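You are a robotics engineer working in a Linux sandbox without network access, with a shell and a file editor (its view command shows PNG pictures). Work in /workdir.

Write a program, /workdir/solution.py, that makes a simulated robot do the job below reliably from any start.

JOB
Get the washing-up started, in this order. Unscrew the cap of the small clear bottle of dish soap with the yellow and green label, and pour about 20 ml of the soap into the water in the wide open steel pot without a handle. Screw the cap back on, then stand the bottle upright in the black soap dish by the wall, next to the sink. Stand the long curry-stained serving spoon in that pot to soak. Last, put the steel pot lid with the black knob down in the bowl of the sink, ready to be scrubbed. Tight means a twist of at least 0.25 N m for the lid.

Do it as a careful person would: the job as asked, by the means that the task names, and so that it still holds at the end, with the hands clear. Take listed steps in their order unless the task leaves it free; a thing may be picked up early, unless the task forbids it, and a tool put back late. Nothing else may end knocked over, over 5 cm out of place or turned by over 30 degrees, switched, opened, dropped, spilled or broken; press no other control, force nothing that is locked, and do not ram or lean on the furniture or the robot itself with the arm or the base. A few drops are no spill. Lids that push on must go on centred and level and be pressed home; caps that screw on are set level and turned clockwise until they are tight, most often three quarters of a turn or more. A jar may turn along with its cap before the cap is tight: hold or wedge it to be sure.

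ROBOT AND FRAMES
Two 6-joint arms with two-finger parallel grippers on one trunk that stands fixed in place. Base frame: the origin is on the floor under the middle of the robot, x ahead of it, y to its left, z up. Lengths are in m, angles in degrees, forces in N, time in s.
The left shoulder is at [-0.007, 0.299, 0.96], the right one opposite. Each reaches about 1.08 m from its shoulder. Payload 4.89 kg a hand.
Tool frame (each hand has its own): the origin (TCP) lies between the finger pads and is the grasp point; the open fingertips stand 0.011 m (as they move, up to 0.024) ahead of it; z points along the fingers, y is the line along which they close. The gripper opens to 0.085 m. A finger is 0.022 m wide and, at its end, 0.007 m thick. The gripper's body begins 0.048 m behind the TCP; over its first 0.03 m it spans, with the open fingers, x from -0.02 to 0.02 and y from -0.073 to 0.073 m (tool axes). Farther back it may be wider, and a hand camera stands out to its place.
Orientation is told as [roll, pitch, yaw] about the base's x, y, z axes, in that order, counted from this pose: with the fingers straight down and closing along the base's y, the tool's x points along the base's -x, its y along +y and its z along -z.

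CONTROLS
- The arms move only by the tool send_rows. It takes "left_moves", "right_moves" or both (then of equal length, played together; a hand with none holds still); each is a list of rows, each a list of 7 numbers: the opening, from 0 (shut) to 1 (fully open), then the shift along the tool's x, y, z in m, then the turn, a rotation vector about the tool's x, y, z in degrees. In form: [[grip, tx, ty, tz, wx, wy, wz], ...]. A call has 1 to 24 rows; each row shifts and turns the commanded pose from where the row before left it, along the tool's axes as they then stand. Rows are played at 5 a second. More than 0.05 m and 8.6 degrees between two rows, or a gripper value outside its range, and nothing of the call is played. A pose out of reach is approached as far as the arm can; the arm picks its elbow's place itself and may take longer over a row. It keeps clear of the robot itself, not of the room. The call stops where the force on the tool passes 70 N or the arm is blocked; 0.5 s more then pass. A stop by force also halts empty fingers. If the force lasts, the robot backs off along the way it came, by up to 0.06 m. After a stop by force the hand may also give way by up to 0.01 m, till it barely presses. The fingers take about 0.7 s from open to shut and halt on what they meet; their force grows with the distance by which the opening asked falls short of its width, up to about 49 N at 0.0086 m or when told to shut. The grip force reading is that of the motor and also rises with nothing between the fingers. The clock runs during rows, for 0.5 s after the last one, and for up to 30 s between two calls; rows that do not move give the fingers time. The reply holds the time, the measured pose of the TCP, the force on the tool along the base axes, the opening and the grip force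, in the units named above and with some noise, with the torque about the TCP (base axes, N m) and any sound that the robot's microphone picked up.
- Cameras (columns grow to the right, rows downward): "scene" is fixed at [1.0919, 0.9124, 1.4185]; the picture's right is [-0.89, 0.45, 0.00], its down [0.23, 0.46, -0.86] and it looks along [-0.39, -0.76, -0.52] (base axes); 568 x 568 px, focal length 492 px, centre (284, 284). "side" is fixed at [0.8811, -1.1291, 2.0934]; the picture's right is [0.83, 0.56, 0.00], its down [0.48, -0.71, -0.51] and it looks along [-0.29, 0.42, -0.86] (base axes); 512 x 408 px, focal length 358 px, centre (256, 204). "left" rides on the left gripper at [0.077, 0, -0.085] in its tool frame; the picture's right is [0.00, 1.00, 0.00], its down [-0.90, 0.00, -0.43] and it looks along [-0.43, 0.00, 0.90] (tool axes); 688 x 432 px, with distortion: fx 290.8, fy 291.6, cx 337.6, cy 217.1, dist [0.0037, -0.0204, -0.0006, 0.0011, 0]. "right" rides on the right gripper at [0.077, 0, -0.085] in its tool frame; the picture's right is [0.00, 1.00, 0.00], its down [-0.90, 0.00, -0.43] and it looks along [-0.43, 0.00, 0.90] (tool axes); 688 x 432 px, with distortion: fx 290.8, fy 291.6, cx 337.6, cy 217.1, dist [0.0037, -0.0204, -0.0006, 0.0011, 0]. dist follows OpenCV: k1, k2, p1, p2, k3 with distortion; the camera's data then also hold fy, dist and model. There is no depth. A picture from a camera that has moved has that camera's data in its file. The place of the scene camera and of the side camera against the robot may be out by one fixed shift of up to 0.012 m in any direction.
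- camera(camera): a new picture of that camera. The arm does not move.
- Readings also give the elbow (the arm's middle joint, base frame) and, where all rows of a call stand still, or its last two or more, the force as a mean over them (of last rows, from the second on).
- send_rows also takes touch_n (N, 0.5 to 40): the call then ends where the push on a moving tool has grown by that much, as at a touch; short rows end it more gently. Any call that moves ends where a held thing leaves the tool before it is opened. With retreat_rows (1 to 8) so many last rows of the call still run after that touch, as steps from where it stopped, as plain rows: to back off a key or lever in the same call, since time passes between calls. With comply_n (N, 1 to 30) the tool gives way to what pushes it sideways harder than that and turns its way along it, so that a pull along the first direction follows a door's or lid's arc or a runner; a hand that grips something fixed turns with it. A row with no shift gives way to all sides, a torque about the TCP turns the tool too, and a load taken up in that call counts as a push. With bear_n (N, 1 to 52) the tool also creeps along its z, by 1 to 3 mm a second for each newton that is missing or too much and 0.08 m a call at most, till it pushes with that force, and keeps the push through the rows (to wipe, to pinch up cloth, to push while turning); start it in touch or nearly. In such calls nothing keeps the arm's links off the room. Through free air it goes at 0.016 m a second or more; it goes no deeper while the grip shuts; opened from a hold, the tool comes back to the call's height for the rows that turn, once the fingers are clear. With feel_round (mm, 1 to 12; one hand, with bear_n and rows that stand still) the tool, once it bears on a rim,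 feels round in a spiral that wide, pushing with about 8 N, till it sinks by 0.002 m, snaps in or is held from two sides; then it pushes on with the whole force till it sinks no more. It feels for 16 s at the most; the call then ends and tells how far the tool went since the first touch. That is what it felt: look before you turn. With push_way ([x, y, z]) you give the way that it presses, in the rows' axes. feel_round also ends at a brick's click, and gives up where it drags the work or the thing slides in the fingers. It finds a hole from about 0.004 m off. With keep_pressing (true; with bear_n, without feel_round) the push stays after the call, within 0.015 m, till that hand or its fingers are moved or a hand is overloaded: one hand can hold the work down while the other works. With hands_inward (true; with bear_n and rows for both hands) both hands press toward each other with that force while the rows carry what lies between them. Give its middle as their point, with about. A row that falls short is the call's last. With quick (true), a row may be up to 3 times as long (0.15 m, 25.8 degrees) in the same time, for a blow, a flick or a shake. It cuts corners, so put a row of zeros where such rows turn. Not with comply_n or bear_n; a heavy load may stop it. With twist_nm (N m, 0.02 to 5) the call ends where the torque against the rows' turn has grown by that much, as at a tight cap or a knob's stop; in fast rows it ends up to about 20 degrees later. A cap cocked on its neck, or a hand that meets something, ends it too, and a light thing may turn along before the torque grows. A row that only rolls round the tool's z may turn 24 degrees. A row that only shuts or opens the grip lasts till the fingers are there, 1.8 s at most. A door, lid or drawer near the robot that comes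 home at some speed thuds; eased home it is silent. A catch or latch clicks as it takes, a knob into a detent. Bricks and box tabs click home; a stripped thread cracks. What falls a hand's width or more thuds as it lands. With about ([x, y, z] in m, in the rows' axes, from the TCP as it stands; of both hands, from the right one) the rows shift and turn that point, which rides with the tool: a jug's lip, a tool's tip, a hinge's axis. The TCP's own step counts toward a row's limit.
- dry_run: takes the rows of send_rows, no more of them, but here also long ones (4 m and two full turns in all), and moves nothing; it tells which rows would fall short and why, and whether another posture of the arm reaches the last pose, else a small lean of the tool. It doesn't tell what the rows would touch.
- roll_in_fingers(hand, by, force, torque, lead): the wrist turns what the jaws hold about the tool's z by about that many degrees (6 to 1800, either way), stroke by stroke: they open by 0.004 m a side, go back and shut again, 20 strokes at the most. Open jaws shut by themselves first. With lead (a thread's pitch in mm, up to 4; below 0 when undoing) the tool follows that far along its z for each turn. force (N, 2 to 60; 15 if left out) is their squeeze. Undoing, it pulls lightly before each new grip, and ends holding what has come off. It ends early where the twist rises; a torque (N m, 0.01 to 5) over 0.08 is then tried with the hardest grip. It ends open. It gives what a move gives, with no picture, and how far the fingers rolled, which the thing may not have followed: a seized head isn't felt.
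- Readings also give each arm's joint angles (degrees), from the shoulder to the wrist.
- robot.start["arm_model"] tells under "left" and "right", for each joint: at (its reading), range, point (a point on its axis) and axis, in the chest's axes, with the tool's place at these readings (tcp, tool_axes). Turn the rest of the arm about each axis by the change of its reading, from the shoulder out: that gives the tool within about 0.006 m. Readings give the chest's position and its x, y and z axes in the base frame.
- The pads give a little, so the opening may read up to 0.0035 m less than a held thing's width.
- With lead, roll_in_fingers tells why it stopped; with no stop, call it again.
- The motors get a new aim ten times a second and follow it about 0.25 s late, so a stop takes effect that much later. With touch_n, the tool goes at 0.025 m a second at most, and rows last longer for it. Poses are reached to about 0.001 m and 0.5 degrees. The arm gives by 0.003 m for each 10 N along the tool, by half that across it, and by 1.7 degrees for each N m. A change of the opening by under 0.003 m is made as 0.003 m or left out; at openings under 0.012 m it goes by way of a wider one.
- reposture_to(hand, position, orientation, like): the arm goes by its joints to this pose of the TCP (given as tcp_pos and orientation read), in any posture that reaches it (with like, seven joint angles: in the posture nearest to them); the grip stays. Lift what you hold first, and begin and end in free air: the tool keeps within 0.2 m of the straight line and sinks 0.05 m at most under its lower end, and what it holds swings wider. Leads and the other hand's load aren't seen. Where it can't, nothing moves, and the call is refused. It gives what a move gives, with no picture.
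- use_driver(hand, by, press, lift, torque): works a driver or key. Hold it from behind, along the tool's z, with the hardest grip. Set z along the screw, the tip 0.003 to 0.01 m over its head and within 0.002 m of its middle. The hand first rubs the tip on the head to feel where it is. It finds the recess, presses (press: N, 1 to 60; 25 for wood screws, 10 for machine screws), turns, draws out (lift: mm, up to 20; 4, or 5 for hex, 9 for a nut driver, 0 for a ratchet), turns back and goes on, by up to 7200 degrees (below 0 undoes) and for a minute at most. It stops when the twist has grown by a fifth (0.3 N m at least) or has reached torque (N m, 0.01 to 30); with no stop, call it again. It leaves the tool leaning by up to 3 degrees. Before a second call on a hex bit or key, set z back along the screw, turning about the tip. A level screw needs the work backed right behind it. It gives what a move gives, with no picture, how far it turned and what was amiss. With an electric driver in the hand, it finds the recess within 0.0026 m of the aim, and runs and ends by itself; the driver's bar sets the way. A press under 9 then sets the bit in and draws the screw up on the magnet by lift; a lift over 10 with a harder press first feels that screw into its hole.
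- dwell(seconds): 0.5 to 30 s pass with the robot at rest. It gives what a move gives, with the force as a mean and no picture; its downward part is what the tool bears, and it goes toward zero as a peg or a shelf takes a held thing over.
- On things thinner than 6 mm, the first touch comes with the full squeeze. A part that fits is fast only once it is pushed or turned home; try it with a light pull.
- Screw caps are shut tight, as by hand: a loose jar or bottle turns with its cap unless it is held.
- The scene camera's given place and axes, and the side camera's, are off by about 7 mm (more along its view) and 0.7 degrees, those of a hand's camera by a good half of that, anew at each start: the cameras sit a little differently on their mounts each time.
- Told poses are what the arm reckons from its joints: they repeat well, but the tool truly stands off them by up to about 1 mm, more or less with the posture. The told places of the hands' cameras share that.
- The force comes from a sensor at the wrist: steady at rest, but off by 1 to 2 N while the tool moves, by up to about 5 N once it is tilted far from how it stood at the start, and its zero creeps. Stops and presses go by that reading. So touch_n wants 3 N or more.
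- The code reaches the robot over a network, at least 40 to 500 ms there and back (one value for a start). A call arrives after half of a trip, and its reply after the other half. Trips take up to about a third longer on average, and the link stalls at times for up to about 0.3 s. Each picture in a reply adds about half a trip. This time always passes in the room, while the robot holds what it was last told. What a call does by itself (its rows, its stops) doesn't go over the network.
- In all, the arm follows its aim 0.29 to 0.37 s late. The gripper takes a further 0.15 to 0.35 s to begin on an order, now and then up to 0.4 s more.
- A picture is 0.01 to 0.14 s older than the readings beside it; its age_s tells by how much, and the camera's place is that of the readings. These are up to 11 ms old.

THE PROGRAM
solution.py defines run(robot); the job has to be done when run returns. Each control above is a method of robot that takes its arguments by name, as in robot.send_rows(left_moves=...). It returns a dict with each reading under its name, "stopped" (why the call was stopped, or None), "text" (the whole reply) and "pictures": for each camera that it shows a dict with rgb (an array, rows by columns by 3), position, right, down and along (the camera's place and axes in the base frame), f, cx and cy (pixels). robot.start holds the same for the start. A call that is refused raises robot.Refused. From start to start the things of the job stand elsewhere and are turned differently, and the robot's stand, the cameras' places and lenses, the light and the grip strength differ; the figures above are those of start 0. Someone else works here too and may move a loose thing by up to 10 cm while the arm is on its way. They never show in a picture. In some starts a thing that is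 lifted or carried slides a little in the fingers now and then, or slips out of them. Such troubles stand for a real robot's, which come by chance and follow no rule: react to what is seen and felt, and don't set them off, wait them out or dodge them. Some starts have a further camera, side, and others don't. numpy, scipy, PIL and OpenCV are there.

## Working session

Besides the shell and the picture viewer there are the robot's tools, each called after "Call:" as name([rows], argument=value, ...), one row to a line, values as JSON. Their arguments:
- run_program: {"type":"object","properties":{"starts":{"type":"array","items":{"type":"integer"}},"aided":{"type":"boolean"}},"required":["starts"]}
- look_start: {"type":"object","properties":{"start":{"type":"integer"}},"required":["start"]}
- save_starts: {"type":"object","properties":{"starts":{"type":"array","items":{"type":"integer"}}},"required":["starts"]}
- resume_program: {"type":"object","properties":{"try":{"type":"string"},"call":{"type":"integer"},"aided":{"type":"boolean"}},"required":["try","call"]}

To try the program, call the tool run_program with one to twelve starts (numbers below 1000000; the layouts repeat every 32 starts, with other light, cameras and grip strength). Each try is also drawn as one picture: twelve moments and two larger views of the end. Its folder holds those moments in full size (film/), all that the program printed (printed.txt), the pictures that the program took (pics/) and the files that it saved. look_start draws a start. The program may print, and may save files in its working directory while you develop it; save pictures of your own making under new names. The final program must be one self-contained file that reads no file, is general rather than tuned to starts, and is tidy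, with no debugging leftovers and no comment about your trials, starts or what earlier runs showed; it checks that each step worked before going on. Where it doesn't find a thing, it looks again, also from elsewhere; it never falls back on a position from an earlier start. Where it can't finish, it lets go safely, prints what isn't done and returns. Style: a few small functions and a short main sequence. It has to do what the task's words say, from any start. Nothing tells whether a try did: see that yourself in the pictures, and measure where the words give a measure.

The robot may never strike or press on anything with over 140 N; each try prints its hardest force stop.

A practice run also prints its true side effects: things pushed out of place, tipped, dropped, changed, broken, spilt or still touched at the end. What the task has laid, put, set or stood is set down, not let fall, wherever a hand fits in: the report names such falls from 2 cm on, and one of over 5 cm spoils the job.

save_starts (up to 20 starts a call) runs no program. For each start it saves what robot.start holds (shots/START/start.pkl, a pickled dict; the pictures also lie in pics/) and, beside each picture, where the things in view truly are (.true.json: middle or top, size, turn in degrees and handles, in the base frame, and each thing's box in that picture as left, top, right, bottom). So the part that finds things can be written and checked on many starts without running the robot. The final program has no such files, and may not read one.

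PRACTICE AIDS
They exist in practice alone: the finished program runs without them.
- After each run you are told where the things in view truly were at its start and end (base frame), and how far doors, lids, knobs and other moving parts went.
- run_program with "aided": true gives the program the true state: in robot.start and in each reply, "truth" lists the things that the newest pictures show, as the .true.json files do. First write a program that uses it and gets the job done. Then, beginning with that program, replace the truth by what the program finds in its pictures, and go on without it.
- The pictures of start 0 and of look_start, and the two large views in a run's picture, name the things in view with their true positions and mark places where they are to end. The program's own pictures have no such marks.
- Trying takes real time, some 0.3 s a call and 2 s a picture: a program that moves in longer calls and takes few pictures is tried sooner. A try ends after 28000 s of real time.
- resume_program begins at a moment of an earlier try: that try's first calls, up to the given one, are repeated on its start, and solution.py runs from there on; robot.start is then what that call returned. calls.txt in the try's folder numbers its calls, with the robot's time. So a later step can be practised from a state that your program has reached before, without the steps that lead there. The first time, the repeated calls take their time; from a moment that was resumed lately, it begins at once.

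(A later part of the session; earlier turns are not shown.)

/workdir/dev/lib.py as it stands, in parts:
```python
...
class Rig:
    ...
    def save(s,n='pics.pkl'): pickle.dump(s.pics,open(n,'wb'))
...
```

```bash
cd /workdir; cat solution.py
```

```text
"""Start the washing-up: soap into the pot, bottle into its dish, spoon into the pot, lid into the sink.

Things are found in the hand cameras' pictures by fitting their outlines. Lengths are in m, angles in degrees.
"""
from collections import namedtuple
from contextlib import suppress

import cv2
import numpy as np
from scipy.ndimage import map_coordinates
from scipy.spatial.transform import Rotation

UP = np.array([0.0, 0.0, 1.0])
FINGERS_DOWN = np.diag([-1.0, 1.0, -1.0])
OPEN = 0.085
COUNTER = 0.85
CAP_GRIP = COUNTER + 0.158
CAP_WIDTHS = (0.026, 0.034)
KNOB_GRIP = COUNTER + 0.055
SPOON_GRIP = COUNTER + 0.027
POT_RIM = COUNTER + 0.105
SINK_DEPTH = 0.17
BENCH = np.array([0.71, -0.28, COUNTER])  # free spot where both hands can work on the bottle
HANDOVER = np.array([0.7, -0.165, COUNTER])  # free spot that either hand reaches from above
DOSE = 20.0  # ml
ML_PER_M = 1710.0  # inner cross-section of the bottle
READY = 85.0  # tilt at which the soap has run up to the neck and nothing flows yet


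class Trouble(Exception):
    """A step cannot be finished."""


class OutOfReach(Trouble):
    """The arm has fallen short of a pose."""


class Missing(Trouble):
    """A thing shows from none of its views, or cannot be gripped."""


class Setback(Trouble):
    """Something has slipped or been moved, and the step is worth another go."""


# ---------------------------------------------------------------- geometry

def rot(vector):
    return Rotation.from_rotvec(vector, degrees=True).as_matrix()


def rotvec(matrix):
    return Rotation.from_matrix(matrix).as_rotvec(degrees=True)


def heading(azimuth):
    return rot(azimuth * UP)[:, 0]


def tool(azimuth, dip=90):
    """Tool axes with the fingers pointing that way and dipping below the horizontal."""
    return rot(azimuth * UP) @ rot([0, dip - 90, 0]) @ FINGERS_DOWN


def at(place, height):
    return np.array([place[0], place[1], height])


def apart(a, b):
    return np.hypot(a[0] - b[0], a[1] - b[1])


def wrap(angle):
    return (angle + 180) % 360 - 180


# ---------------------------------------------------------------- what things look like
# An edge is two rows of points, just inside and just outside an outline, in the thing's own frame, with the
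# weights on log red, green, blue and grain that should read higher inside. Differences of logs depend neither on
# the light nor on a colour cast.

Edge = namedtuple("Edge", "inside outside colour gain", defaults=[1.0])
Shape = namedtuple("Shape", "name edges step sure turn_step views", defaults=[0, ()])
RED, GREEN, BLUE, GRAIN = np.eye(4)
COOL, TEAL, LIME, DARK = BLUE - RED, GREEN - RED, 2 * GREEN - RED - BLUE, -(RED + GREEN + BLUE) / 3


def oval(a, b, z, gap, arc=(0, 360), count=24, x=0.0, rise=0.0):
    t = np.radians(arc[0] + (np.arange(count) + 0.5) * (arc[1] - arc[0]) / count)
    return np.array([np.c_[x + (a + out * gap) * np.cos(t), (b + out * gap) * np.sin(t), np.full(count, z + out * rise)]
                     for out in (-1, 1)])


def line(start, end, outward, count=6):
    return np.array([np.linspace(start, end, count) + sign * np.array(outward) for sign in (-1, 1)])


def flanks(start, end, gap, count=6):
    left = line(start, end, [0, gap, 0], count)
    return np.hstack([left, left * [1, -1, 1]])


def border(corners, z, gap, count):
    corners = [at(corner, z) for corner in corners]
    sides = zip(corners, corners[1:] + corners[:1])
    return np.hstack([line(a, b, gap * np.cross(b - a, UP) / apart(a, b), count) for a, b in sides])


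def stripe(inside, outside, colour):
    """The edge for a thin line that stands out from both of its sides."""
    return Edge(np.vstack([(inside + outside) / 2] * 2), np.vstack([inside, outside]), colour)


CAP_EDGE = Edge(*np.hstack([oval(0.0145, 0.0145, 0.163, 0.0025, (-110, 110), 16, rise=0.002),
                            oval(0.0145, 0.0145, 0.136, 0.0025, (110, 250), 8, rise=-0.002),
                            flanks([0, 0.0145, 0.14], [0, 0.0145, 0.156], 0.0025, 3)]), 7 * BLUE - 6 * RED)
BODY_EDGE = Edge(*flanks([0, 0.027, 0.02], [0, 0.027, 0.07], 0.015), 3 * LIME, 1.5)
LYING_BODY = np.hstack([flanks([-0.11, 0.028, 0.021], [-0.06, 0.028, 0.021], 0.016, 4),
                        line([-0.046, -0.01, 0.021], [-0.046, 0.01, 0.021], [0.024, 0, 0], 4)])
KNOB_EDGE = Edge(*oval(0.0195, 0.0195, 0.052, 0.004, (-120, 120)), 2 * DARK)
DRAIN_EDGE = Edge(*oval(0.045, 0.045, -SINK_DEPTH, 0.03), 1.5 * GRAIN)
DISH_OUTLINE = [(0.153, -0.057), (0.135, 0.0), (0.142, 0.033), (0.06, 0.085), (-0.025, 0.106), (-0.085, 0.086),
                (-0.13, 0.03), (-0.15, -0.055), (-0.1, -0.078), (0.03, -0.082)]
SINK_OUTLINE = [(0.228, -0.202), (0.228, 0.202), (-0.228, 0.202), (-0.228, -0.202)]

# Shapes without a turn step are round and always face the camera. Views are the spots that a search looks at.
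BOTTLE = Shape("soap bottle", [CAP_EDGE, BODY_EDGE], 0.003, 0.82,
               views=[(0.65, -0.07), (0.79, -0.12), (0.8, 0.08), (0.78, -0.27), (0.64, 0.1), (0.63, -0.25)])
FALLEN = Shape("soap bottle", [Edge(*oval(0.015, 0.015, 0.021, 0.009, count=12, x=-0.002), CAP_EDGE.colour),
                               Edge(*LYING_BODY, 15 * TEAL, 1.2), Edge(*LYING_BODY, -5 * COOL, 1.35)],
               0.006, 0.75, 6, BOTTLE.views)
POT = Shape("pot", [Edge(*oval(0.102, 0.102, 0.105, 0.008, count=48), 6 * COOL - 2.5 * GRAIN)], 0.005, 0.55,
            views=[(0.78, 0.15), (0.74, 0.03), (0.8, 0.28)])
SPOON = Shape("spoon", [Edge(*oval(0.04, 0.028, 0.018, 0.006, count=16, x=0.095), -4 * COOL - DARK),
                        Edge(*flanks([-0.115, 0.008, 0.002], [0.04, 0.006, 0.021], 0.006, 10), 12 * COOL)],
              0.008, 0.58, 4, [(0.7, 0.44), (0.66, 0.28), (0.7, 0.62), (0.76, 0.46)])
LID = Shape("pot lid", [KNOB_EDGE, Edge(*oval(0.108, 0.108, 0.004, 0.007, count=48), 12 * COOL, 1.5)], 0.004, 0.62,
            views=[(0.63, -0.93), (0.48, -0.96), (0.74, -0.98), (0.62, -0.76)])
DISH = Shape("soap dish", [Edge(*border(DISH_OUTLINE, 0.05, 0.01, 4), 1.5 * DARK)], 0.008, 0.62, 4,
             [(0.56, -1.22), (0.48, -1.17), (0.62, -1.17)])
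SINK = Shape("sink", [stripe(*border(SINK_OUTLINE, 0.0, 0.014, 10), 3 * DARK), DRAIN_EDGE], 0.004, 0.55, 4,
             [(0.16, -0.93), (0.25, -0.93), (0.16, -0.85)])
LABEL = Shape("label", [Edge(*[oval(0.029, 0.0215, z, 0, (182, 240), 10)[0] for z in (0.011, 0.007)], 1.5 * TEAL),
                        Edge(*np.hstack([line([-0.029, 0, 0.013], [-0.029, 0, 0.027], [0, 0.0015, 0]),
                                         line([-0.004, -0.0192, 0.013], [-0.004, -0.0192, 0.024], [0, -0.002, 0])]),
                             1.5 * TEAL)], 0.002, 0.45, 4)
SOAP = Shape("soap", [Edge(*oval(0.0275, 0.02, 0.0, 0.003, (25, 160)), 2 * GREEN - BLUE)], 0.001, 0.3, 4)
COLLAR = Shape("neck", [stripe(*oval(0.0127, 0.0127, 0.139, 0.003), 5 * BLUE - 3 * RED)], 0.001, 0.55)
SOAKING = Shape("spoon", [Edge(*oval(0.028, 0.028, 0.025, 0.011), -4 * COOL)], 0.006, 0.52)
KNOB = Shape("pot lid", [KNOB_EDGE], 0.004, 0.7)


class View:
    """A picture in which shapes are looked for. A pose is [x, y, z, turn] of a thing's foot."""

    def __init__(self, picture):
        lens = np.array([[picture["f"], 0, picture["cx"]], [0, picture["fy"], picture["cy"]], [0, 0, 1.0]])
        rgb = cv2.undistort(np.float32(picture["rgb"]) + 8, lens, np.array(picture["dist"], float))
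        logs = np.log(cv2.GaussianBlur(np.maximum(rgb, 1), (0, 0), 0.8))
        detail = np.abs(logs - cv2.GaussianBlur(logs, (0, 0), 2)).mean(2)
        grain = np.log(cv2.medianBlur(np.uint8(np.minimum(1500 * detail, 255)), 7) + np.float32(8))
        self.channels = np.where(cv2.erode(rgb, np.ones((5, 5)))[..., :1] < 7, np.nan, np.dstack([logs, grain]))
        self.eye = np.array(picture["position"])
        self.matrix = lens @ np.array([picture["right"], picture["down"], picture["along"]])

    def sample(self, colour, poses, points):
        x, y, z, turn = np.atleast_2d(poses).T[..., None]
        flat = x + 1j * y + np.exp(1j * np.radians(turn)) * (points[:, 0] + 1j * points[:, 1])
        rays = np.stack([flat.real, flat.imag, z + points[:, 2]], -1) - self.eye
        u, v, depth = np.moveaxis(rays @ self.matrix.T, -1, 0)
        depth = np.maximum(depth, 1e-3)
        return map_coordinates(self.channels @ np.float32(colour), [v / depth, u / depth], order=1, cval=np.nan)

    def score(self, shape, poses):
        """Near 1 where every edge of the shape shows its contrast all along."""
        scores = []
        for edge in shape.edges:
            contrast = self.sample(edge.colour, poses, edge.inside) - self.sample(edge.colour, poses, edge.outside)
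            scores.append(np.minimum(1, edge.gain * np.nan_to_num(np.tanh(contrast)).mean(1)))
        return (np.mean(scores, 0) + np.min(scores, 0)) / 2

    def fit(self, shape, pose, span):
        """The best pose within span of the given one, on a coarse and then a fine grid, and its score."""
        step = np.array([shape.step] * 3 + [shape.turn_step or 360])
        for _ in range(2):
            ticks = [middle + size * np.arange(-(half // size), half // size + 1)
                     for middle, half, size in zip(pose, span, step)]
            poses = np.stack(np.meshgrid(*ticks), -1).reshape(-1, 4)
            if not shape.turn_step:
                poses[:, 3] = np.degrees(np.arctan2(poses[:, 1] - self.eye[1], poses[:, 0] - self.eye[0]))
            batches = np.array_split(poses, 1 + len(poses) // 20000)
            scores = np.concatenate([self.score(shape, batch) for batch in batches])
            pose, span, step = poses[scores.argmax()], np.minimum(span, 2 * step), step / 4
        return np.average(poses, 0, np.maximum(scores - scores.max() + 0.05, 0)), scores.max()

    def find(self, shape, near, reach, turning=0, floor=COUNTER):
        """The pose of the shape within reach of a place, or None."""
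        pose, score = self.fit(shape, [*at(near, floor), near[3] if turning and len(near) > 3 else 0],
                               [reach, reach, 0, turning])
        return pose if score >= shape.sure else None

    def glimpse(self, shape, pose):
        """Whether a partly hidden thing is still at its pose rather than anywhere near it."""
        there, around = (self.fit(shape, pose, [reach, reach, 0, 0])[1] for reach in (0.02, 0.12))
        return there > max(0.28, around - 0.04)

    def label_turn(self, bottle):
        """How far the bottle is turned from showing its narrow end, with the label on the right half."""
        across = np.arange(-0.04, 0.04, 0.0005)
        patch = np.array([[-0.02, y, z] for z in np.arange(0.008, 0.034, 0.003) for y in across])
        pose = [*at(bottle, COUNTER), 0]
        teal = across[(self.sample(TEAL, pose, patch).reshape(-1, len(across)) > 0.6).any(0)]
        if len(teal) < 4:
            return 90.0
        turn = np.degrees(np.arcsin(np.clip((0.0155 - 0.0005 * len(teal)) / 0.03, -1, 1)))
        ends = np.percentile(teal, [5, 95]) + [-0.006, 0.006]
        beside = np.array([[-0.02, y, z] for y in ends for z in np.linspace(0.008, 0.02, 8)])
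        right, left = self.sample(LIME, pose, beside).reshape(2, -1).mean(1)
        return turn if left > right else wrap(180 - turn)


# ---------------------------------------------------------------- the arms

class Hand:
    """One arm, moved by poses in the base frame."""

    def __init__(self, robot, side, readings):
        self.robot, self.side, self.readings = robot, side, readings
        self.mirror = 1 if side == "left" else -1
        self.shoulder = np.add(robot.start["arm_model"][side]["point"][0], robot.start["chest position"])
        self.opening = OPEN

    @property
    def pos(self):
        return np.array(self.readings[self.side + "_tcp_pos"])

    @property
    def axes(self):
        angles = self.readings[self.side + "_orientation"]
        return Rotation.from_euler("xyz", angles, degrees=True).as_matrix() @ FINGERS_DOWN

    @property
    def width(self):
        return self.readings[self.side + "_width"]

    def call(self, control, **arguments):
        """Use a control and tell why it stopped, if it did."""
        reply = getattr(self.robot, control)(**arguments)
        self.readings.update(reply)
        if "left the tool" in (reply["stopped"] or ""):
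            raise Setback(f"the {self.side} hand lost what it held")
        return reply["stopped"] or ""

    def look(self):
        return View(self.robot.camera(camera=self.side)["pictures"][self.side])

    def send(self, rows, **options):
        for first in range(0, len(rows), 24):
            moves = [[self.opening / OPEN, *map(float, row)] for row in rows[first:first + 24]]
            stopped = self.call("send_rows", **{self.side + "_moves": moves}, **options)
            if stopped and not options:
                raise Trouble(f"the {self.side} hand was {stopped}")
            if stopped:
                return True
        return False

    def follow(self, goals, step=0.04, **options):
        """Go through (position, axes) goals, turning the wrist the way that stays in its range. True on a stop."""
        path = [(self.pos, self.axes)]
        for goal, goal_axes in goals:
            point, axes = path[-1]
            swing = self.azimuth(goal, goal_axes) - self.azimuth(point, axes)
            tilt = rotvec(axes.T @ rot(-swing * UP) @ goal_axes)
            count = int(max(np.linalg.norm(goal - point) / step, (abs(swing) + np.linalg.norm(tilt)) / 8)) + 1
            path += [(point + t * (goal - point), rot(t * swing * UP) @ axes @ rot(t * tilt))
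                     for t in np.arange(1, count + 1) / count]
        rows = [[*(a.T @ (q - p)), *rotvec(a.T @ b)] for (p, a), (q, b) in zip(path, path[1:])]
        stopped = self.send(rows, **options)
        if not stopped and np.linalg.norm(self.pos - path[-1][0]) > 0.015:
            raise OutOfReach(f"the {self.side} hand cannot reach {path[-1][0].round(2)}")
        return stopped

    def move(self, point, axes=None, **options):
        return self.follow([(point, self.axes if axes is None else axes)], **options)

    def grip(self, opening):
        self.opening = opening
        self.send([[0] * 6])
        return self.width

    def lower(self, height, step=0.002):
        """Sink at most to that height. True if something bears the hand's load, felt twice at the same place."""
        felt = np.inf
        while self.move(at(self.pos, height), step=step, touch_n=3):
            if felt - self.pos[2] < 0.002:
                return True
            felt = self.pos[2]
        return False

    def release(self, opening=OPEN, back=0.08):
        self.grip(opening)
        with suppress(OutOfReach):
            self.move(self.pos - back * self.axes[:, 2], step=0.025)

    def bearing(self, point):
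        """The direction of the arm's plane when it reaches for the point."""
        x, y = point[:2] - self.shoulder[:2]
        return np.degrees(np.arctan2(y, x) + self.mirror * np.arcsin(0.134 / np.hypot(x, y)))
< truncated lines 309-329 >
...xes) < 0.795:
                break
        return axes

    def face(self, spot, distance=0.37):
        """Point the hand at a spot of the worktop from above."""
        spot = at(spot, COUNTER)
        axes = self.lean(spot, distance)
        self.move(spot - distance * axes[:, 2], axes)

    def park(self):
        self.move(np.array([0.55, 0.5 * self.mirror, 1.2]), tool(0))


# ---------------------------------------------------------------- finding, taking and setting down

def sightings(hand, shape, hint=None):
    """Look for a thing from one view after another and yield its pose whenever it shows."""
    for spot in ([] if hint is None else [hint, hint]) + 2 * shape.views:
        hand.face(spot)
        reach, turning = 0.27 if shape is SINK else 0.21, 180 if shape is SPOON or shape is FALLEN else 0
        pose = hand.look().find(shape, spot[:2], reach, turning)
        if pose is not None:
            yield pose
    raise Missing(f"the {shape.name} could not be found or taken")


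def locate(hand, shape):
    """The pose of a thing, once two looks agree on it."""
    for pose in sightings(hand, shape):
        hand.face(pose, 0.3)
        again = hand.look().find(shape, pose, 0.12)
        if again is not None and apart(again, pose) < 0.03:
            return again


def close_in(hand, shape, pose, grasp, check):
    """Come down on a thing, aiming from above and looking once more on the way. False if it has not stayed put."""
    def aim(back, **options):
        point, azimuth = grasp(pose)
        axes = hand.lean(point + 0.07 * UP, azimuth=azimuth)
        return not hand.move(point - back * axes[:, 2], axes, **options)

    aim(0.12)
    pose = hand.look().find(shape, pose, 0.12, 30 if shape.turn_step else 0)
    if pose is None or not aim(check, step=0.005, touch_n=5):
        return False
    again = hand.look().find(shape, pose, 0.03, 30 if shape.turn_step else 0)
    return again is not None and apart(again, pose) < 0.015 and aim(0, step=0.005, touch_n=5)


def take(hand, shape, grasp, check, widths, opening=OPEN, hint=None, axes_for=None):
    """Find a thing and shut the fingers on it, to a width between the given two.

    grasp gives the point and the azimuth for a pose of the thing; the last look is taken check short of that point.
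    """
    for pose in sightings(hand, shape, hint):
        hand.opening = opening
        with suppress(OutOfReach):
            if close_in(hand, shape, pose, grasp, check):
                if axes_for:
                    hand.move(hand.pos, axes_for(hand.pos))
                if widths[0] < hand.grip(0) < widths[1]:
                    return
        hand.release(opening)
        hand.opening = OPEN


def over(hand, place, height):
    """The pose that holds the load that much higher and over a place, the tool turning along with the arm."""
    return at(place, hand.pos[2] + height), rot((hand.bearing(place) - hand.bearing(hand.pos)) * UP) @ hand.axes


def carry(hand, height, goals, shape=None, pose=None):
    """Lift the load and take it through the goals. If the thing it is meant for has gone from there, put it back."""
    start = hand.pos
    way = [(start + height * UP, hand.axes), *goals]
    hand.follow(way[:1], step=0.015)
    hand.follow(way[1:], step=0.03)
    if shape and not hand.look().glimpse(shape, pose):
        hand.follow(way[::-1], step=0.03)
        set_down(hand, start[2])
        raise Setback(f"the {shape.name} is no longer where it was")
    return way


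def set_down(hand, height):
    """Lower the load until it rests, with the tool at about that height."""
    if hand.lower(height + 0.04, 0.005):
        raise Trouble(f"something is in the way of the {hand.side} hand's load")
    if not hand.lower(height - 0.014):
        raise Setback(f"the {hand.side} hand felt nothing where its load should stand")


def confirm(hand, shape, spot, reach, floor=COUNTER):
    """See that a thing is where it was put, rising a little between the looks."""
    for _ in range(4):
        if hand.look().find(shape, spot, reach, floor=floor) is not None:
            return
        hand.move(hand.pos + 0.015 * UP - 0.015 * heading(hand.bearing(hand.pos)))
    raise Setback(f"the {shape.name} does not show where it was put")


def persist(hand, step, *arguments):
    """Run a step anew after each setback, a few times at most."""
    for _ in range(5):
        try:
            return step(*arguments)
        except Setback:
            hand.release()
    return step(*arguments)


def let_go(hand):
    """Set down whatever the hand holds and draw back."""
    with suppress(Trouble, hand.robot.Refused):
        if hand.width > hand.opening + 0.001:
            hand.lower(COUNTER - SINK_DEPTH, 0.004)
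    with suppress(Trouble, hand.robot.Refused):
        hand.release()


# ---------------------------------------------------------------- the bottle

SIDE_GRIP = tool(0, 30)
WAY_IN = [(BENCH + [-0.16, 0.3, 0.3], tool(0, 50)), (BENCH + [-0.14, 0, 0.17], SIDE_GRIP)]


def grip_cap(hand):
    if not CAP_WIDTHS[0] < hand.grip(0) < CAP_WIDTHS[1]:
        raise Setback("the cap is not between the fingers")


def stand_up(hand, hint):
    """Lay the fallen bottle along the worktop's edge, take its cap anew at a slant and swing it upright."""
    def by_cap(place, axes, height=0.021):
        return at(place, COUNTER + height) - 0.013 * axes[:, 2], axes

    take(hand, FALLEN, lambda pose: (by_cap(pose, hand.lean(pose[:3]))[0], pose[3]), 0.1, CAP_WIDTHS, 0.055, hint)
    azimuth = hand.azimuth(hand.pos, hand.axes)
    dip = np.degrees(np.arccos(hand.axes[:, 2] @ heading(azimuth)))
    carry(hand, 0.14, [by_cap(HANDOVER, axes, 0.15) for axes in (tool(azimuth), tool(90), tool(90, dip))])
    set_down(hand, COUNTER + 0.033)
    hand.grip(0.07)
    hand.move(*by_cap(HANDOVER, tool(90, 115)))
    grip_cap(hand)
    carry(hand, 0.03, [by_cap(HANDOVER, tool(0, 25), 0.2)])
    set_down(hand, CAP_GRIP)


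def take_cap(hand, goal, height, hint):
    """Grip the bottle by its cap, leaning as far as it takes to reach both it and the goal."""
    def axes_for(point):
        there = hand.lean(at(goal, CAP_GRIP + height))
        there = rot((hand.bearing(point) - hand.bearing(goal)) * UP) @ there
        return max(there, hand.lean(point + height * UP), key=lambda axes: axes[2, 2])

    try:
        take(hand, BOTTLE, lambda pose: (at(pose, CAP_GRIP), None), 0.015, CAP_WIDTHS, OPEN, hint, axes_for)
    except Missing:
        stand_up(hand, hint)
        raise Setback("the bottle had fallen over")


def bring_bottle(hand, goal, height, hint):
    take_cap(hand, goal, height, hint)
    carry(hand, height, [over(hand, goal, height)])
    set_down(hand, CAP_GRIP)


def stand_off(left, bottle, back=0.06):
    """Hold the open left hand a little short of the bottle and look at it."""
    left.move(at(bottle, COUNTER + 0.085) - back * SIDE_GRIP[:, 2], SIDE_GRIP, step=0.025)
    return left.look()


def square_up(left, right, hint):
    """Stand the bottle on the bench spot, narrow end to the left hand, the right hand centred on its cap."""
    left.park()
    bring_bottle(right, BENCH, 0.06, hint)
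    right.grip(OPEN)
    right.move(at(BENCH, CAP_GRIP + 0.002), tool(0))
    left.follow(WAY_IN)
    turn = stand_off(left, BENCH).label_turn(BENCH)
    right.move(at(BENCH, CAP_GRIP + 0.002), tool(np.copysign(90, turn)))
    grip_cap(right)
    for _ in range(6):
        right.move(at(BENCH, CAP_GRIP + 0.006), rot(-turn * UP) @ right.axes)
        turn = left.look().label_turn(BENCH)
        if abs(turn) < 4 and right.lower(CAP_GRIP - 0.01, 0.001):
            return
    raise Trouble("the bottle could not be turned toward the left hand")


def gauge(left, near):
    """Where the left camera sees the bottle standing, and how many ml of soap it sees in it."""
    for back in (0.06, 0.09, 0.075, 0.12):
        view = stand_off(left, near, back)
        bottle = view.find(LABEL, near[:2], 0.11, 28)
        if bottle is not None:
            surface, score = view.fit(SOAP, bottle + [0, 0, 0.04, 0], [0, 0.003, 0.037, 0])
            if score >= SOAP.sure:
                return bottle, ML_PER_M * (surface[2] - COUNTER)
    raise Trouble("the soap's level cannot be seen")


def hold_body(left, bottle):
    if left.move(at(bottle, COUNTER + 0.085), step=0.005, touch_n=5) or not 0.038 < left.grip(0.03) < 0.047:
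        raise Trouble("the left hand could not grip the bottle")


def unscrew(right):
    """Take the cap off. Returns the tool's position as it came free, and where the neck shows from above that."""
    for force in (30, 45, 60):
        if "come off" in right.call("roll_in_fingers", hand="right", by=-900, force=force, lead=-3):
            right.opening, free = 0.0, right.pos
            right.move(free + 0.03 * UP, step=0.008)
            return free, see_neck(right, free)
    raise Trouble("the cap does not come off")


def see_neck(right, free):
    for rise in (0.05, 0.06, 0.08):
        right.move(free + rise * UP, tool(0))
        neck = right.look().find(COLLAR, free, 0.03)
        if neck is not None:
            return neck[:3]
    raise Trouble("the bottle's open neck cannot be seen")


def screw_on(right, free, neck):
    """Seat the cap on the neck, turn it home and try it with a twist."""
    for _ in range(3):
        seat = free + see_neck(right, free) - neck
        right.move(seat + 0.025 * UP, step=0.01)
        right.move(seat - 0.016 * UP, step=0.0015, touch_n=3)
        if right.pos[2] > seat[2]:
            right.send([[0] * 6] * 3, bear_n=6, feel_round=4)
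        if right.pos[2] < seat[2] + 0.006:
            break
    else:
        raise Trouble("the cap does not go onto the neck")
    for _ in range(3):
        right.grip(0.045)
        right.move(at(right.pos, CAP_GRIP + 0.003), tool(0))
        right.call("roll_in_fingers", hand="right", by=900, force=20, lead=3, torque=0.45)
        right.grip(0.045)
        right.move(at(right.pos, CAP_GRIP + 0.002), tool(0))
        right.grip(0)
        if right.send([[0, 0, 0, 0, 0, 2]] * 10, twist_nm=0.3):
            return right.release()
    raise Trouble("the cap does not get tight")


def pour_pose(pot, tilt):
    """The left hand's pose that tips the bottle sideways, its mouth ending over the middle of the pot."""
    part = tilt / READY
    return at(pot, POT_RIM + 0.12 - 0.022 * part) - [0, 0.075, 0], rot([-tilt, 0, 0]) @ tool(20 * part, 30)


def pour(left, pot, level, wanted):
    """Carry the open bottle to the pot, dip it once, as far as gives about the wanted ml, and stand it back."""
    tilt = np.clip(112.6 - 0.5 * (level - 40) + 0.72 * (wanted - 20), 100, 119)
    home = left.pos
    way = carry(left, 0.14, [pour_pose(pot, t) for t in (0, 30, 60)], POT, pot)
    try:
        left.move(*pour_pose(pot, READY))
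        left.call("dwell", seconds=2)
        dip = np.r_[0, 0, 0, left.axes.T @ [(READY - tilt) / 4, 0, 0]]
        left.send([dip] * 4 + [0 * dip] * 3 + [-dip] * 4)
    finally:
        left.follow(way[:0:-1])
    left.call("dwell", seconds=3)
    left.follow(way[:1], step=0.03)
    set_down(left, home[2])


def dose(left, pot, full, bias):
    """Pour until the level in the bottle has dropped by the dose. Ends with the bottle held on the worktop."""
    level = full
    for _ in range(6):
        try:
            pour(left, pot, level, DOSE - (full - level))
            left.grip(OPEN)
        except Setback:
            left.release()
            left.follow(WAY_IN[::-1])
            pot = locate(left, POT)
            left.follow(WAY_IN)
        bottle, level = gauge(left, BENCH)
        hold_body(left, bottle[:3] + bias)
        if full - level > DOSE - 2:
            print(f"Poured {full - level:.0f} ml of soap.")
            return
    raise Trouble(f"only {full - level:.0f} ml came out")


def add_soap(left, right):
    pot = locate(left, POT)
    left.park()
    bottle = next(sightings(right, BOTTLE))
    if apart(bottle, right.shoulder) > max(1.0, apart(bottle, left.shoulder)):
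        right.park()
        persist(left, bring_bottle, left, HANDOVER, 0.12, bottle)
        left.release()
        bottle = HANDOVER
    persist(right, square_up, left, right, bottle)
    seen, full = gauge(left, BENCH)
    hold_body(left, BENCH)
    free, neck = unscrew(right)
    right.move(free + [-0.04, -0.2, 0.18])
    held = left.pos
    dose(left, pot, full, BENCH - seen[:3])
    shift = at(left.pos - held, 0)
    right.move(free + shift + [0, -0.04, 0.1])
    screw_on(right, free + shift, neck + shift)
    left.release()
    left.follow(WAY_IN[::-1])
    left.park()


def stand_bottle(right):
    dish = next(sightings(right, DISH))
    spot = dish[:3] + [-0.05, 0.008, 0]  # the half without the scrub pad
    take_cap(right, spot, 0.08, BENCH)
    carry(right, 0.08, [over(right, spot, 0.08)], DISH, dish)
    set_down(right, CAP_GRIP + 0.004)
    right.release()
    right.move(right.pos + 0.06 * UP)
    right.face(spot)
    confirm(right, BOTTLE, spot, 0.04)


# ---------------------------------------------------------------- the spoon and the pot lid

def soak_spoon(left):
    pot = locate(left, POT)
    take(left, SPOON, lambda pose: (at(pose, SPOON_GRIP) + 0.015 * heading(pose[3]), pose[3]), 0.028, (0.0012, 0.016),
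         opening=0.05)
    azimuth = left.bearing(pot) + np.copysign(125, left.azimuth(left.pos, left.axes) - left.bearing(left.pos))
    axes = tool(azimuth, 127)
    rest = at(pot, COUNTER + 0.005) + 0.055 * heading(azimuth) + 0.119 * axes[:, 0] - 0.01 * axes[:, 2]
    carry(left, 0.18, [(rest + 0.135 * UP, axes)], POT, pot)
    set_down(left, rest[2])
    left.release(0.035)
    left.opening = OPEN
    left.move(left.pos + 0.1 * UP)
    left.park()
    left.face(pot, 0.33)
    confirm(left, SOAKING, pot, 0.07)
    left.park()


def sink_lid(right):
    sink = next(sightings(right, SINK))[:3] + [0, 0.008, 0]
    take(right, LID, lambda pose: (at(pose, KNOB_GRIP), None), 0.03, (0.035, 0.043))
    carry(right, 0.07, [over(right, sink, 0.07)])
    set_down(right, KNOB_GRIP - SINK_DEPTH)
    right.grip(OPEN)
    right.move(right.pos + 0.15 * UP)
    confirm(right, KNOB, sink, 0.05, COUNTER - SINK_DEPTH)
    right.move(right.pos + [0.1, 0.15, 0.2])


def run(robot):
    readings = dict(robot.start)
    left, right = Hand(robot, "left", readings), Hand(robot, "right", readings)
    steps = [("soap into the pot and cap back on", lambda: add_soap(left, right)),
             ("bottle into the soap dish", lambda: persist(right, stand_bottle, right)),
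             ("spoon into the pot", lambda: persist(left, soak_spoon, left)),
             ("lid into the sink", lambda: persist(right, sink_lid, right))]
    for done, (_, step) in enumerate(steps):
        try:
            step()
        except (Trouble, robot.Refused) as trouble:
            let_go(right)
            let_go(left)
            print(f"Not done: {'; '.join(name for name, _ in steps[done:])} ({trouble}).")
            return
```

```bash
cd /workdir; head -30 runs/018_start101/calls.txt; echo ...; for d in runs/018_start*; do echo "== $d: $(grep -ci 'left the tool' $d/calls.txt) slips, $(grep -ci thud $d/calls.txt) thuds, $(grep -ci 'twist' $d/calls.txt) twist, $(grep -c dwell $d/calls.txt) dwell, $(grep -c roll_in $d/calls.txt) rolls"; done
```

```text
1 2.8 s send_rows
2 2.9 s camera
3 4.2 s send_rows
4 4.3 s camera
5 7.2 s send_rows
6 10.1 s send_rows
7 10.2 s camera
8 12.2 s send_rows
9 12.3 s camera
10 14.2 s send_rows
11 14.3 s camera
12 18.2 s send_rows
13 21.2 s send_rows
14 21.3 s camera
15 23.1 s send_rows
16 23.2 s camera
17 28.4 s send_rows
18 28.5 s camera
19 30.0 s send_rows
20 31.0 s send_rows
21 32.9 s send_rows
22 35.3 s send_rows
23 38.9 s send_rows
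24 42.9 s send_rows
25 48.1 s send_rows
26 49.2 s send_rows
27 51.0 s send_rows
28 52.6 s send_rows
29 56.8 s send_rows
30 59.5 s send_rows
...
== runs/018_start101: 0 slips, 0 thuds, 0 twist, 2 dwell, 2 rolls
== runs/018_start105: 0 slips, 0 thuds, 0 twist, 2 dwell, 2 rolls
== runs/018_start107: 0 slips, 0 thuds, 0 twist, 2 dwell, 2 rolls
== runs/018_start108: 0 slips, 0 thuds, 0 twist, 2 dwell, 2 rolls
== runs/018_start110: 0 slips, 0 thuds, 0 twist, 2 dwell, 2 rolls
== runs/018_start113: 0 slips, 0 thuds, 0 twist, 2 dwell, 2 rolls
== runs/018_start115: 0 slips, 0 thuds, 0 twist, 2 dwell, 2 rolls
== runs/018_start117: 0 slips, 0 thuds, 0 twist, 2 dwell, 2 rolls
== runs/018_start118: 0 slips, 0 thuds, 0 twist, 2 dwell, 2 rolls
== runs/018_start120: 0 slips, 0 thuds, 0 twist, 2 dwell, 2 rolls
== runs/018_start126: 0 slips, 0 thuds, 0 twist, 2 dwell, 2 rolls
== runs/018_start127: 0 slips, 0 thuds, 0 twist, 2 dwell, 2 rolls
```

View /workdir/runs/018_start101/film.png

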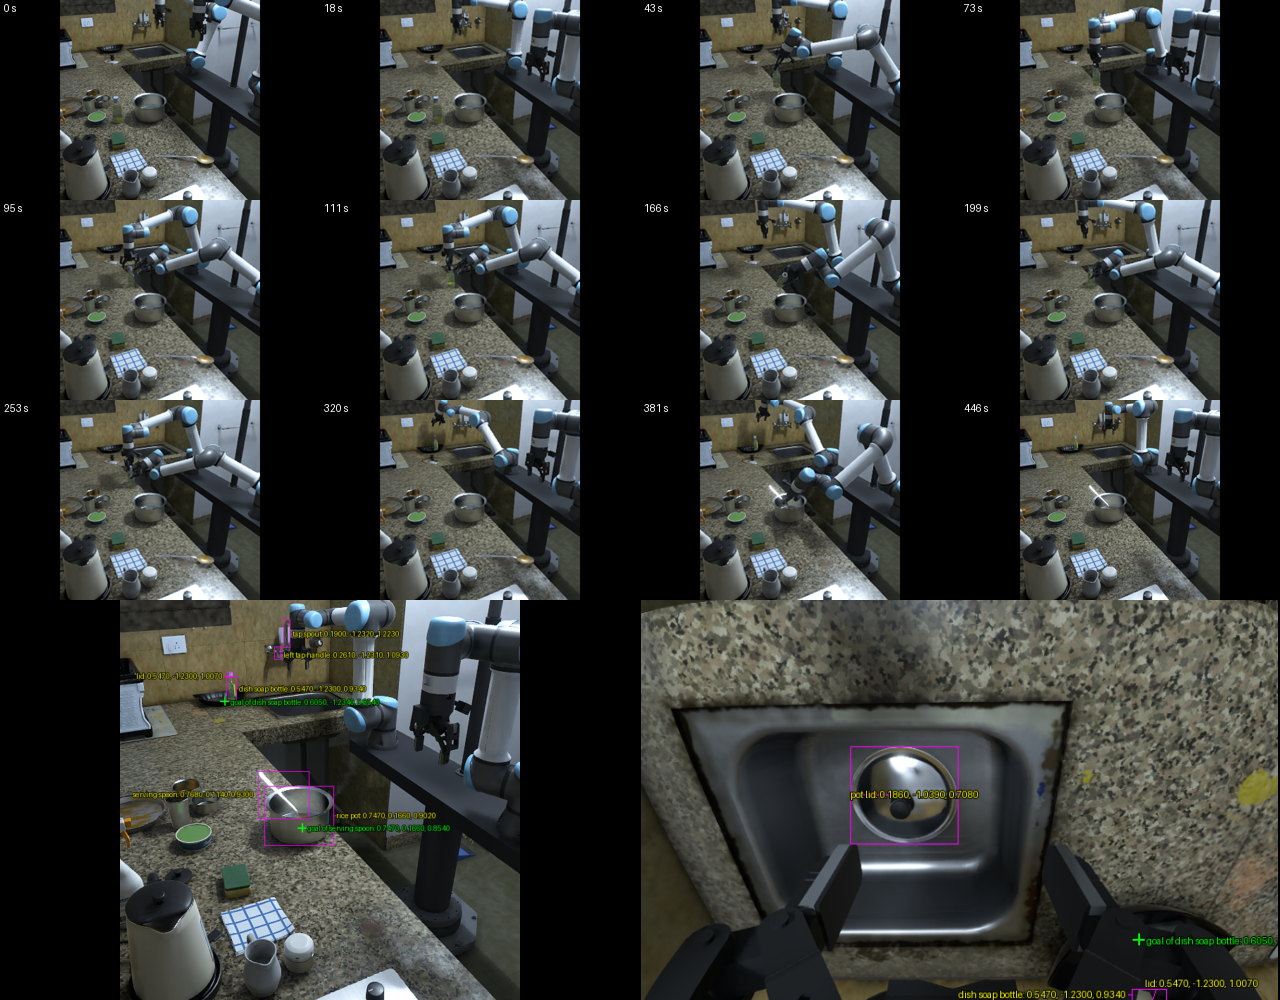

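```bash
cd /workdir; for s in 105 101 117 120 127 108 113; do echo "== $s"; awk '{printf "%s", ($4=="send_rows"?"s":($4=="camera"?"C":($4=="dwell"?"D":($4=="roll_in_fingers"?"R":"?"))))}' runs/018_start$s/calls.txt; echo; done
```

```text
== 105
sCsCssCssCsCsCssssssssssssCsssCsssCssRssCssssCsDssDssssssCssssCssssRsssssssssssCsCsCsCssssssCsssssssCsCsCsCsCsCssssCssssssssCssCsCsCsCssssssssssCs
== 101
sCsCssCsCsCssCsCsCssssssssssssCsCsCssssssssssssCsssCsCsCsCsssCssRssCssssCsDssDssssssCssssCsssssRsssssssssssCsCsCsCssssssCsssssssCsCsCsCsCsCsssCsCsCsCssssCssssssssCssCsCsCsCssssssssssCs
== 117
sCsCssCssCsCsCssssssssssssCsssCsCsCsCsssCssRssCssssCsDssDssssssCssssCssssRsssssssssssCsCsCsCssssssCsssssssCsCsCsCsCsCsssCsCsCssssCssssssssCssCsCsCsCssssssssssCs
== 120
sCsCssCsCssCsCsCssssssssssssCsssCsCsssCssRssCssssCsDssDssssssCssssCssssRsssssssssssCsCsCsCssssssCsssssssCsCsCsCsCsCsssssssCsCsCsCsCssssCssssssssCssCsCsCsCsssssssCsCsCsCssssssssssCs
== 127
sCsCssCssCsCsCssssssssssssCsssCsCsCsssCssRssCssssCsDssDssssssCssssCsssssRsssssssssssCsCsCsCssssssCsssssssCsCsCsCsCsCssssCssssssssCssCsCsCsCssssssssssCs
== 108
sCsCssCsCssCsCsCssssssssssssCsssCsCsssCssRssCssssCsDssDssssssCssssCssssRsssssssssssCsCsCsCssssssCsssssssCsCsCsCsCsCssssCssssssssCssCsCsCsCssssssssssCs
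== 113
sCsCssCssCsCsCssssssssssssCsssCsCsCsssCssRssCssssCsDssDssssssCssssCssssRsssssssssssCsCsCsCssssssCsssssssCsCsCsCsCsCssssCssssssssCssCsCsCsCssssssssssCs
```

```bash
cd /workdir; ls runs/018_start120/pics | head -100; cat dev/mont.py; cat dev/rec.py; cat dev/build.sh
```

```text
000_left.json
000_left.png
000_right.json
000_right.png
000_scene.json
000_scene.png
000_side.json
000_side.png
002_left.json
002_left.png
005_left.json
005_left.png
009_right.json
009_right.png
011_right.json
011_right.png
015_right.json
015_right.png
017_right.json
017_right.png
020_right.json
020_right.png
038_left.json
038_left.png
044_left.json
044_left.png
046_left.json
046_left.png
051_left.json
051_left.png
060_right.json
060_right.png
066_left.json
066_left.png
082_left.json
082_left.png
088_right.json
088_right.png
109_right.json
109_right.png
111_right.json
111_right.png
113_right.json
113_right.png
116_right.json
116_right.png
124_right.json
124_right.png
133_right.json
133_right.png
135_left.json
135_left.png
137_left.json
137_left.png
139_left.json
139_left.png
142_left.json
142_left.png
144_left.json
144_left.png
153_left.json
153_left.png
155_left.json
155_left.png
157_left.json
157_left.png
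159_left.json
159_left.png
162_left.json
162_left.png
167_left.json
167_left.png
177_left.json
177_left.png
181_right.json
181_right.png
183_right.json
183_right.png
185_right.json
185_right.png
187_right.json
187_right.png
196_right.json
196_right.png
198_right.json
198_right.png
200_right.json
200_right.png
203_right.json
203_right.png
215_right.json
215_right.png
import sys,glob
from PIL import Image
def mont(ims,out,c=3,scale=1.0):
    ims=[Image.open(i) if isinstance(i,str) else (i if isinstance(i,Image.Image) else Image.fromarray(i)) for i in ims]
    w=int(max(i.width for i in ims)*scale);h=int(max(i.height for i in ims)*scale)
    M=Image.new('RGB',(w*min(c,len(ims)),h*((len(ims)+c-1)//c)))
    for k,i in enumerate(ims): M.paste(i.resize((int(i.width*scale),int(i.height*scale)),Image.LANCZOS),(k%c*w,k//c*h))
    M.save(out)
if __name__=='__main__':
    mont(sys.argv[3:],'/tmp/m.png',int(sys.argv[1]),float(sys.argv[2]))


# ---- development recorder (not part of the final program)
import pickle as _pickle, time as _time, sys as _sys, traceback as _tb
np.set_printoptions(precision=4, suppress=True, linewidth=170)
def _stack(n=2):
    fr = _sys._getframe(n); st = []
    while fr and len(st) < 9 and fr.f_code.co_name != 'run': st.append(fr.f_code.co_name); fr = fr.f_back
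    return st
class _Rec:
    def __init__(s, robot):
        s._r = robot; s.start = robot.start; s.Refused = robot.Refused; s.log = []
    def __getattr__(s, name):
        def f(**k):
            r = getattr(s._r, name)(**k); st = _stack()
            e = {a: b for a, b in r.items() if a != 'pictures'}
            e.update(call=name, args=k, stack=st, wall=_time.time()); s.log.append(e)
            tag = '<'.join(x for x in st if x not in ('look', 'call', 'send', 'follow', 'move', 'persist'))
            if name == 'camera': print('PIC', len(s.log), k['camera'], tag)
            if r['stopped']: print('  stop', len(s.log), r.get('clock'), tag, r['stopped'][:75], r.get('left_tcp_pos'), r.get('right_tcp_pos'))
            return r
        return f
_fit = View.fit
def _fit_logged(self, shape, pose, span):
    p, sc = _fit(self, shape, pose, span); print('  fit', shape.name, p, round(float(sc), 2), 'LOW' if sc < shape.sure else ''); return p, sc
View.fit = _fit_logged
_lt = View.label_turn
def _lt_logged(self, b):
    t = _lt(self, b); print('  turn', round(float(t), 1)); return t
View.label_turn = _lt_logged
_gauge = gauge
def gauge(*a):
    r = _gauge(*a); print('  level %.1f' % r[1]); return r
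_init = Setback.__init__
def _sb(self, *a): _init(self, *a); print('! setback: %s' % a[0])
Setback.__init__ = _sb
_run = run
def run(robot):
    rec = _Rec(robot); out = _sys.stdout
    class Tee:
        def write(s, t):
            open('log.txt', 'a').write(t)
            if t.startswith(('!','Poured')) or 'Not done' in t: out.write(t + '\n')
        def flush(s): pass
    _sys.stdout = Tee()
    try: _run(rec)
    except Exception as e: print(_tb.format_exc()); print('!%r in %s' % (e, [f.name for f in _tb.extract_tb(e.__traceback__)][2:]))
    finally:
        _sys.stdout = out; _pickle.dump(rec.log, open('log.pkl', 'wb'))
#!/bin/bash
cd /workdir/dev; cat "$@" > /workdir/solution.py
```

```bash
cd /workdir; P=runs/018_start120/pics; python3 dev/mont.py 3 0.62 $P/139_left.png $P/144_left.png $P/153_left.png $P/155_left.png $P/183_right.png $P/187_right.png $P/196_right.png $P/198_right.png $P/215_right.png; cp /tmp/m.png /tmp/m120.png; sed -n '116,128p;152,166p' runs/018_start120/calls.txt; ls runs/018_start101/pics | grep left.png | tr '\n' ' '; echo; ls runs/018_start117/pics | grep left.png | tr '\n' ' '
```

```text
116 314.3 s send_rows
117 316.2 s send_rows
118 319.6 s send_rows
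119 322.1 s send_rows
120 324.3 s send_rows
121 326.1 s send_rows
122 328.9 s send_rows
123 329.2 s camera
124 330.9 s send_rows
125 331.3 s camera
126 334.8 s send_rows
127 335.1 s camera
128 339.8 s send_rows
152 399.0 s camera
153 404.8 s send_rows
154 405.1 s camera
155 407.6 s send_rows
156 410.2 s send_rows
157 412.2 s send_rows
158 414.3 s send_rows
159 416.5 s send_rows
160 418.2 s send_rows
161 421.8 s send_rows
162 422.1 s camera
163 426.8 s send_rows
164 427.1 s camera
165 429.7 s send_rows
166 430.1 s camera
000_left.png 002_left.png 004_left.png 017_left.png 019_left.png 022_left.png 060_left.png 066_left.png 068_left.png 071_left.png 073_left.png 078_left.png 092_left.png 107_left.png 160_left.png 162_left.png 164_left.png 166_left.png 169_left.png 173_left.png 175_left.png 177_left.png 180_left.png 185_left.png 195_left.png 
000_left.png 002_left.png 005_left.png 035_left.png 041_left.png 044_left.png 046_left.png 049_left.png 054_left.png 069_left.png 084_left.png 137_left.png 139_left.png 142_left.png 144_left.png 146_left.png 151_left.png 153_left.png 155_left.png 161_left.png 171_left.png 
```

View /tmp/m120.png

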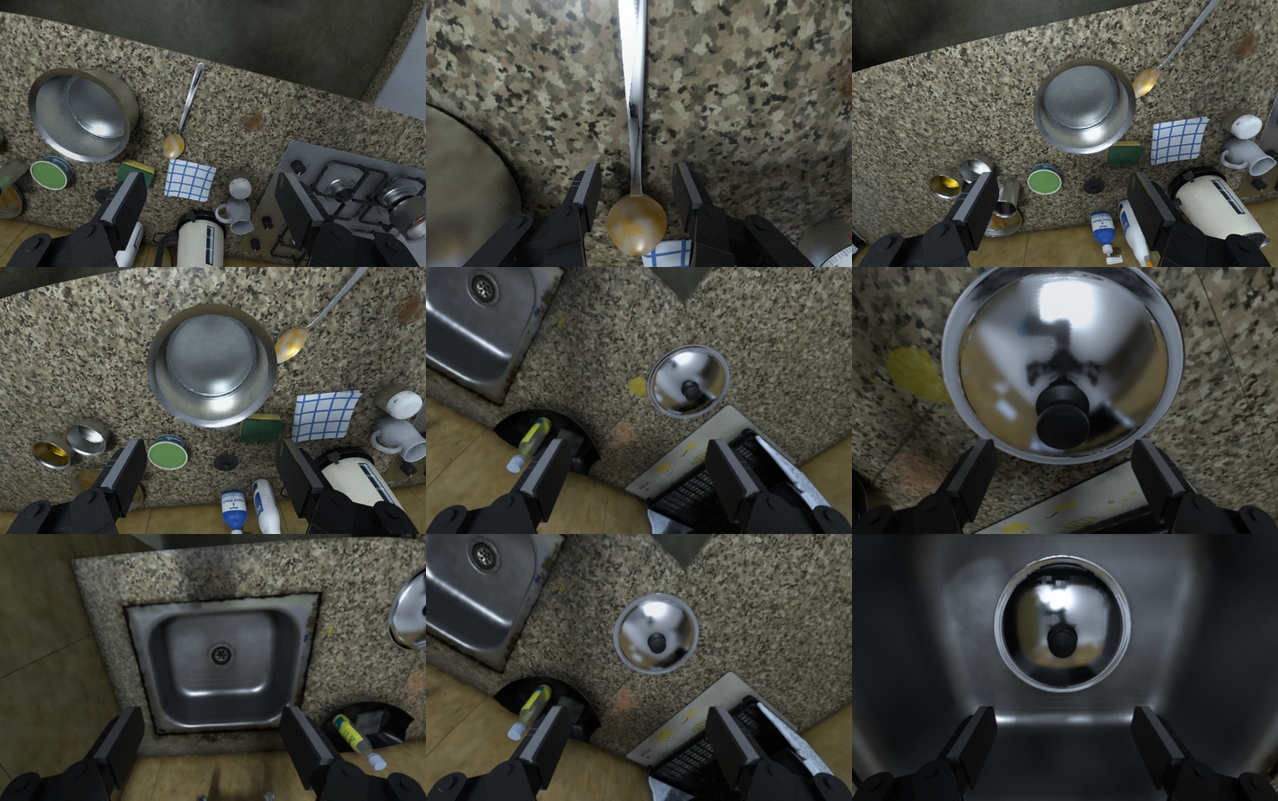

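```bash
cd /workdir; A=runs/018_start101/pics; B=runs/018_start117/pics; python3 dev/mont.py 3 0.6 $A/164_left.png $A/166_left.png $A/169_left.png $A/173_left.png $A/177_left.png $A/180_left.png $B/142_left.png $B/144_left.png $B/146_left.png $B/151_left.png $B/153_left.png $B/155_left.png; cp /tmp/m.png /tmp/m101.png; python3 - <<'E'
from PIL import Image
import glob
ims=[]
for s in (105,107,108,110,113,115,117,118,120,126,127,101):
    im=Image.open(f'runs/018_start{s}/film.png').convert('RGB').crop((120,600,520,880))
    ims.append(im)
M=Image.new('RGB',(1600,840))
for k,i in enumerate(ims): M.paste(i,(k%4*400,k//4*280))
M.save('/tmp/ends.png')
E
```

```text
(no output)
```

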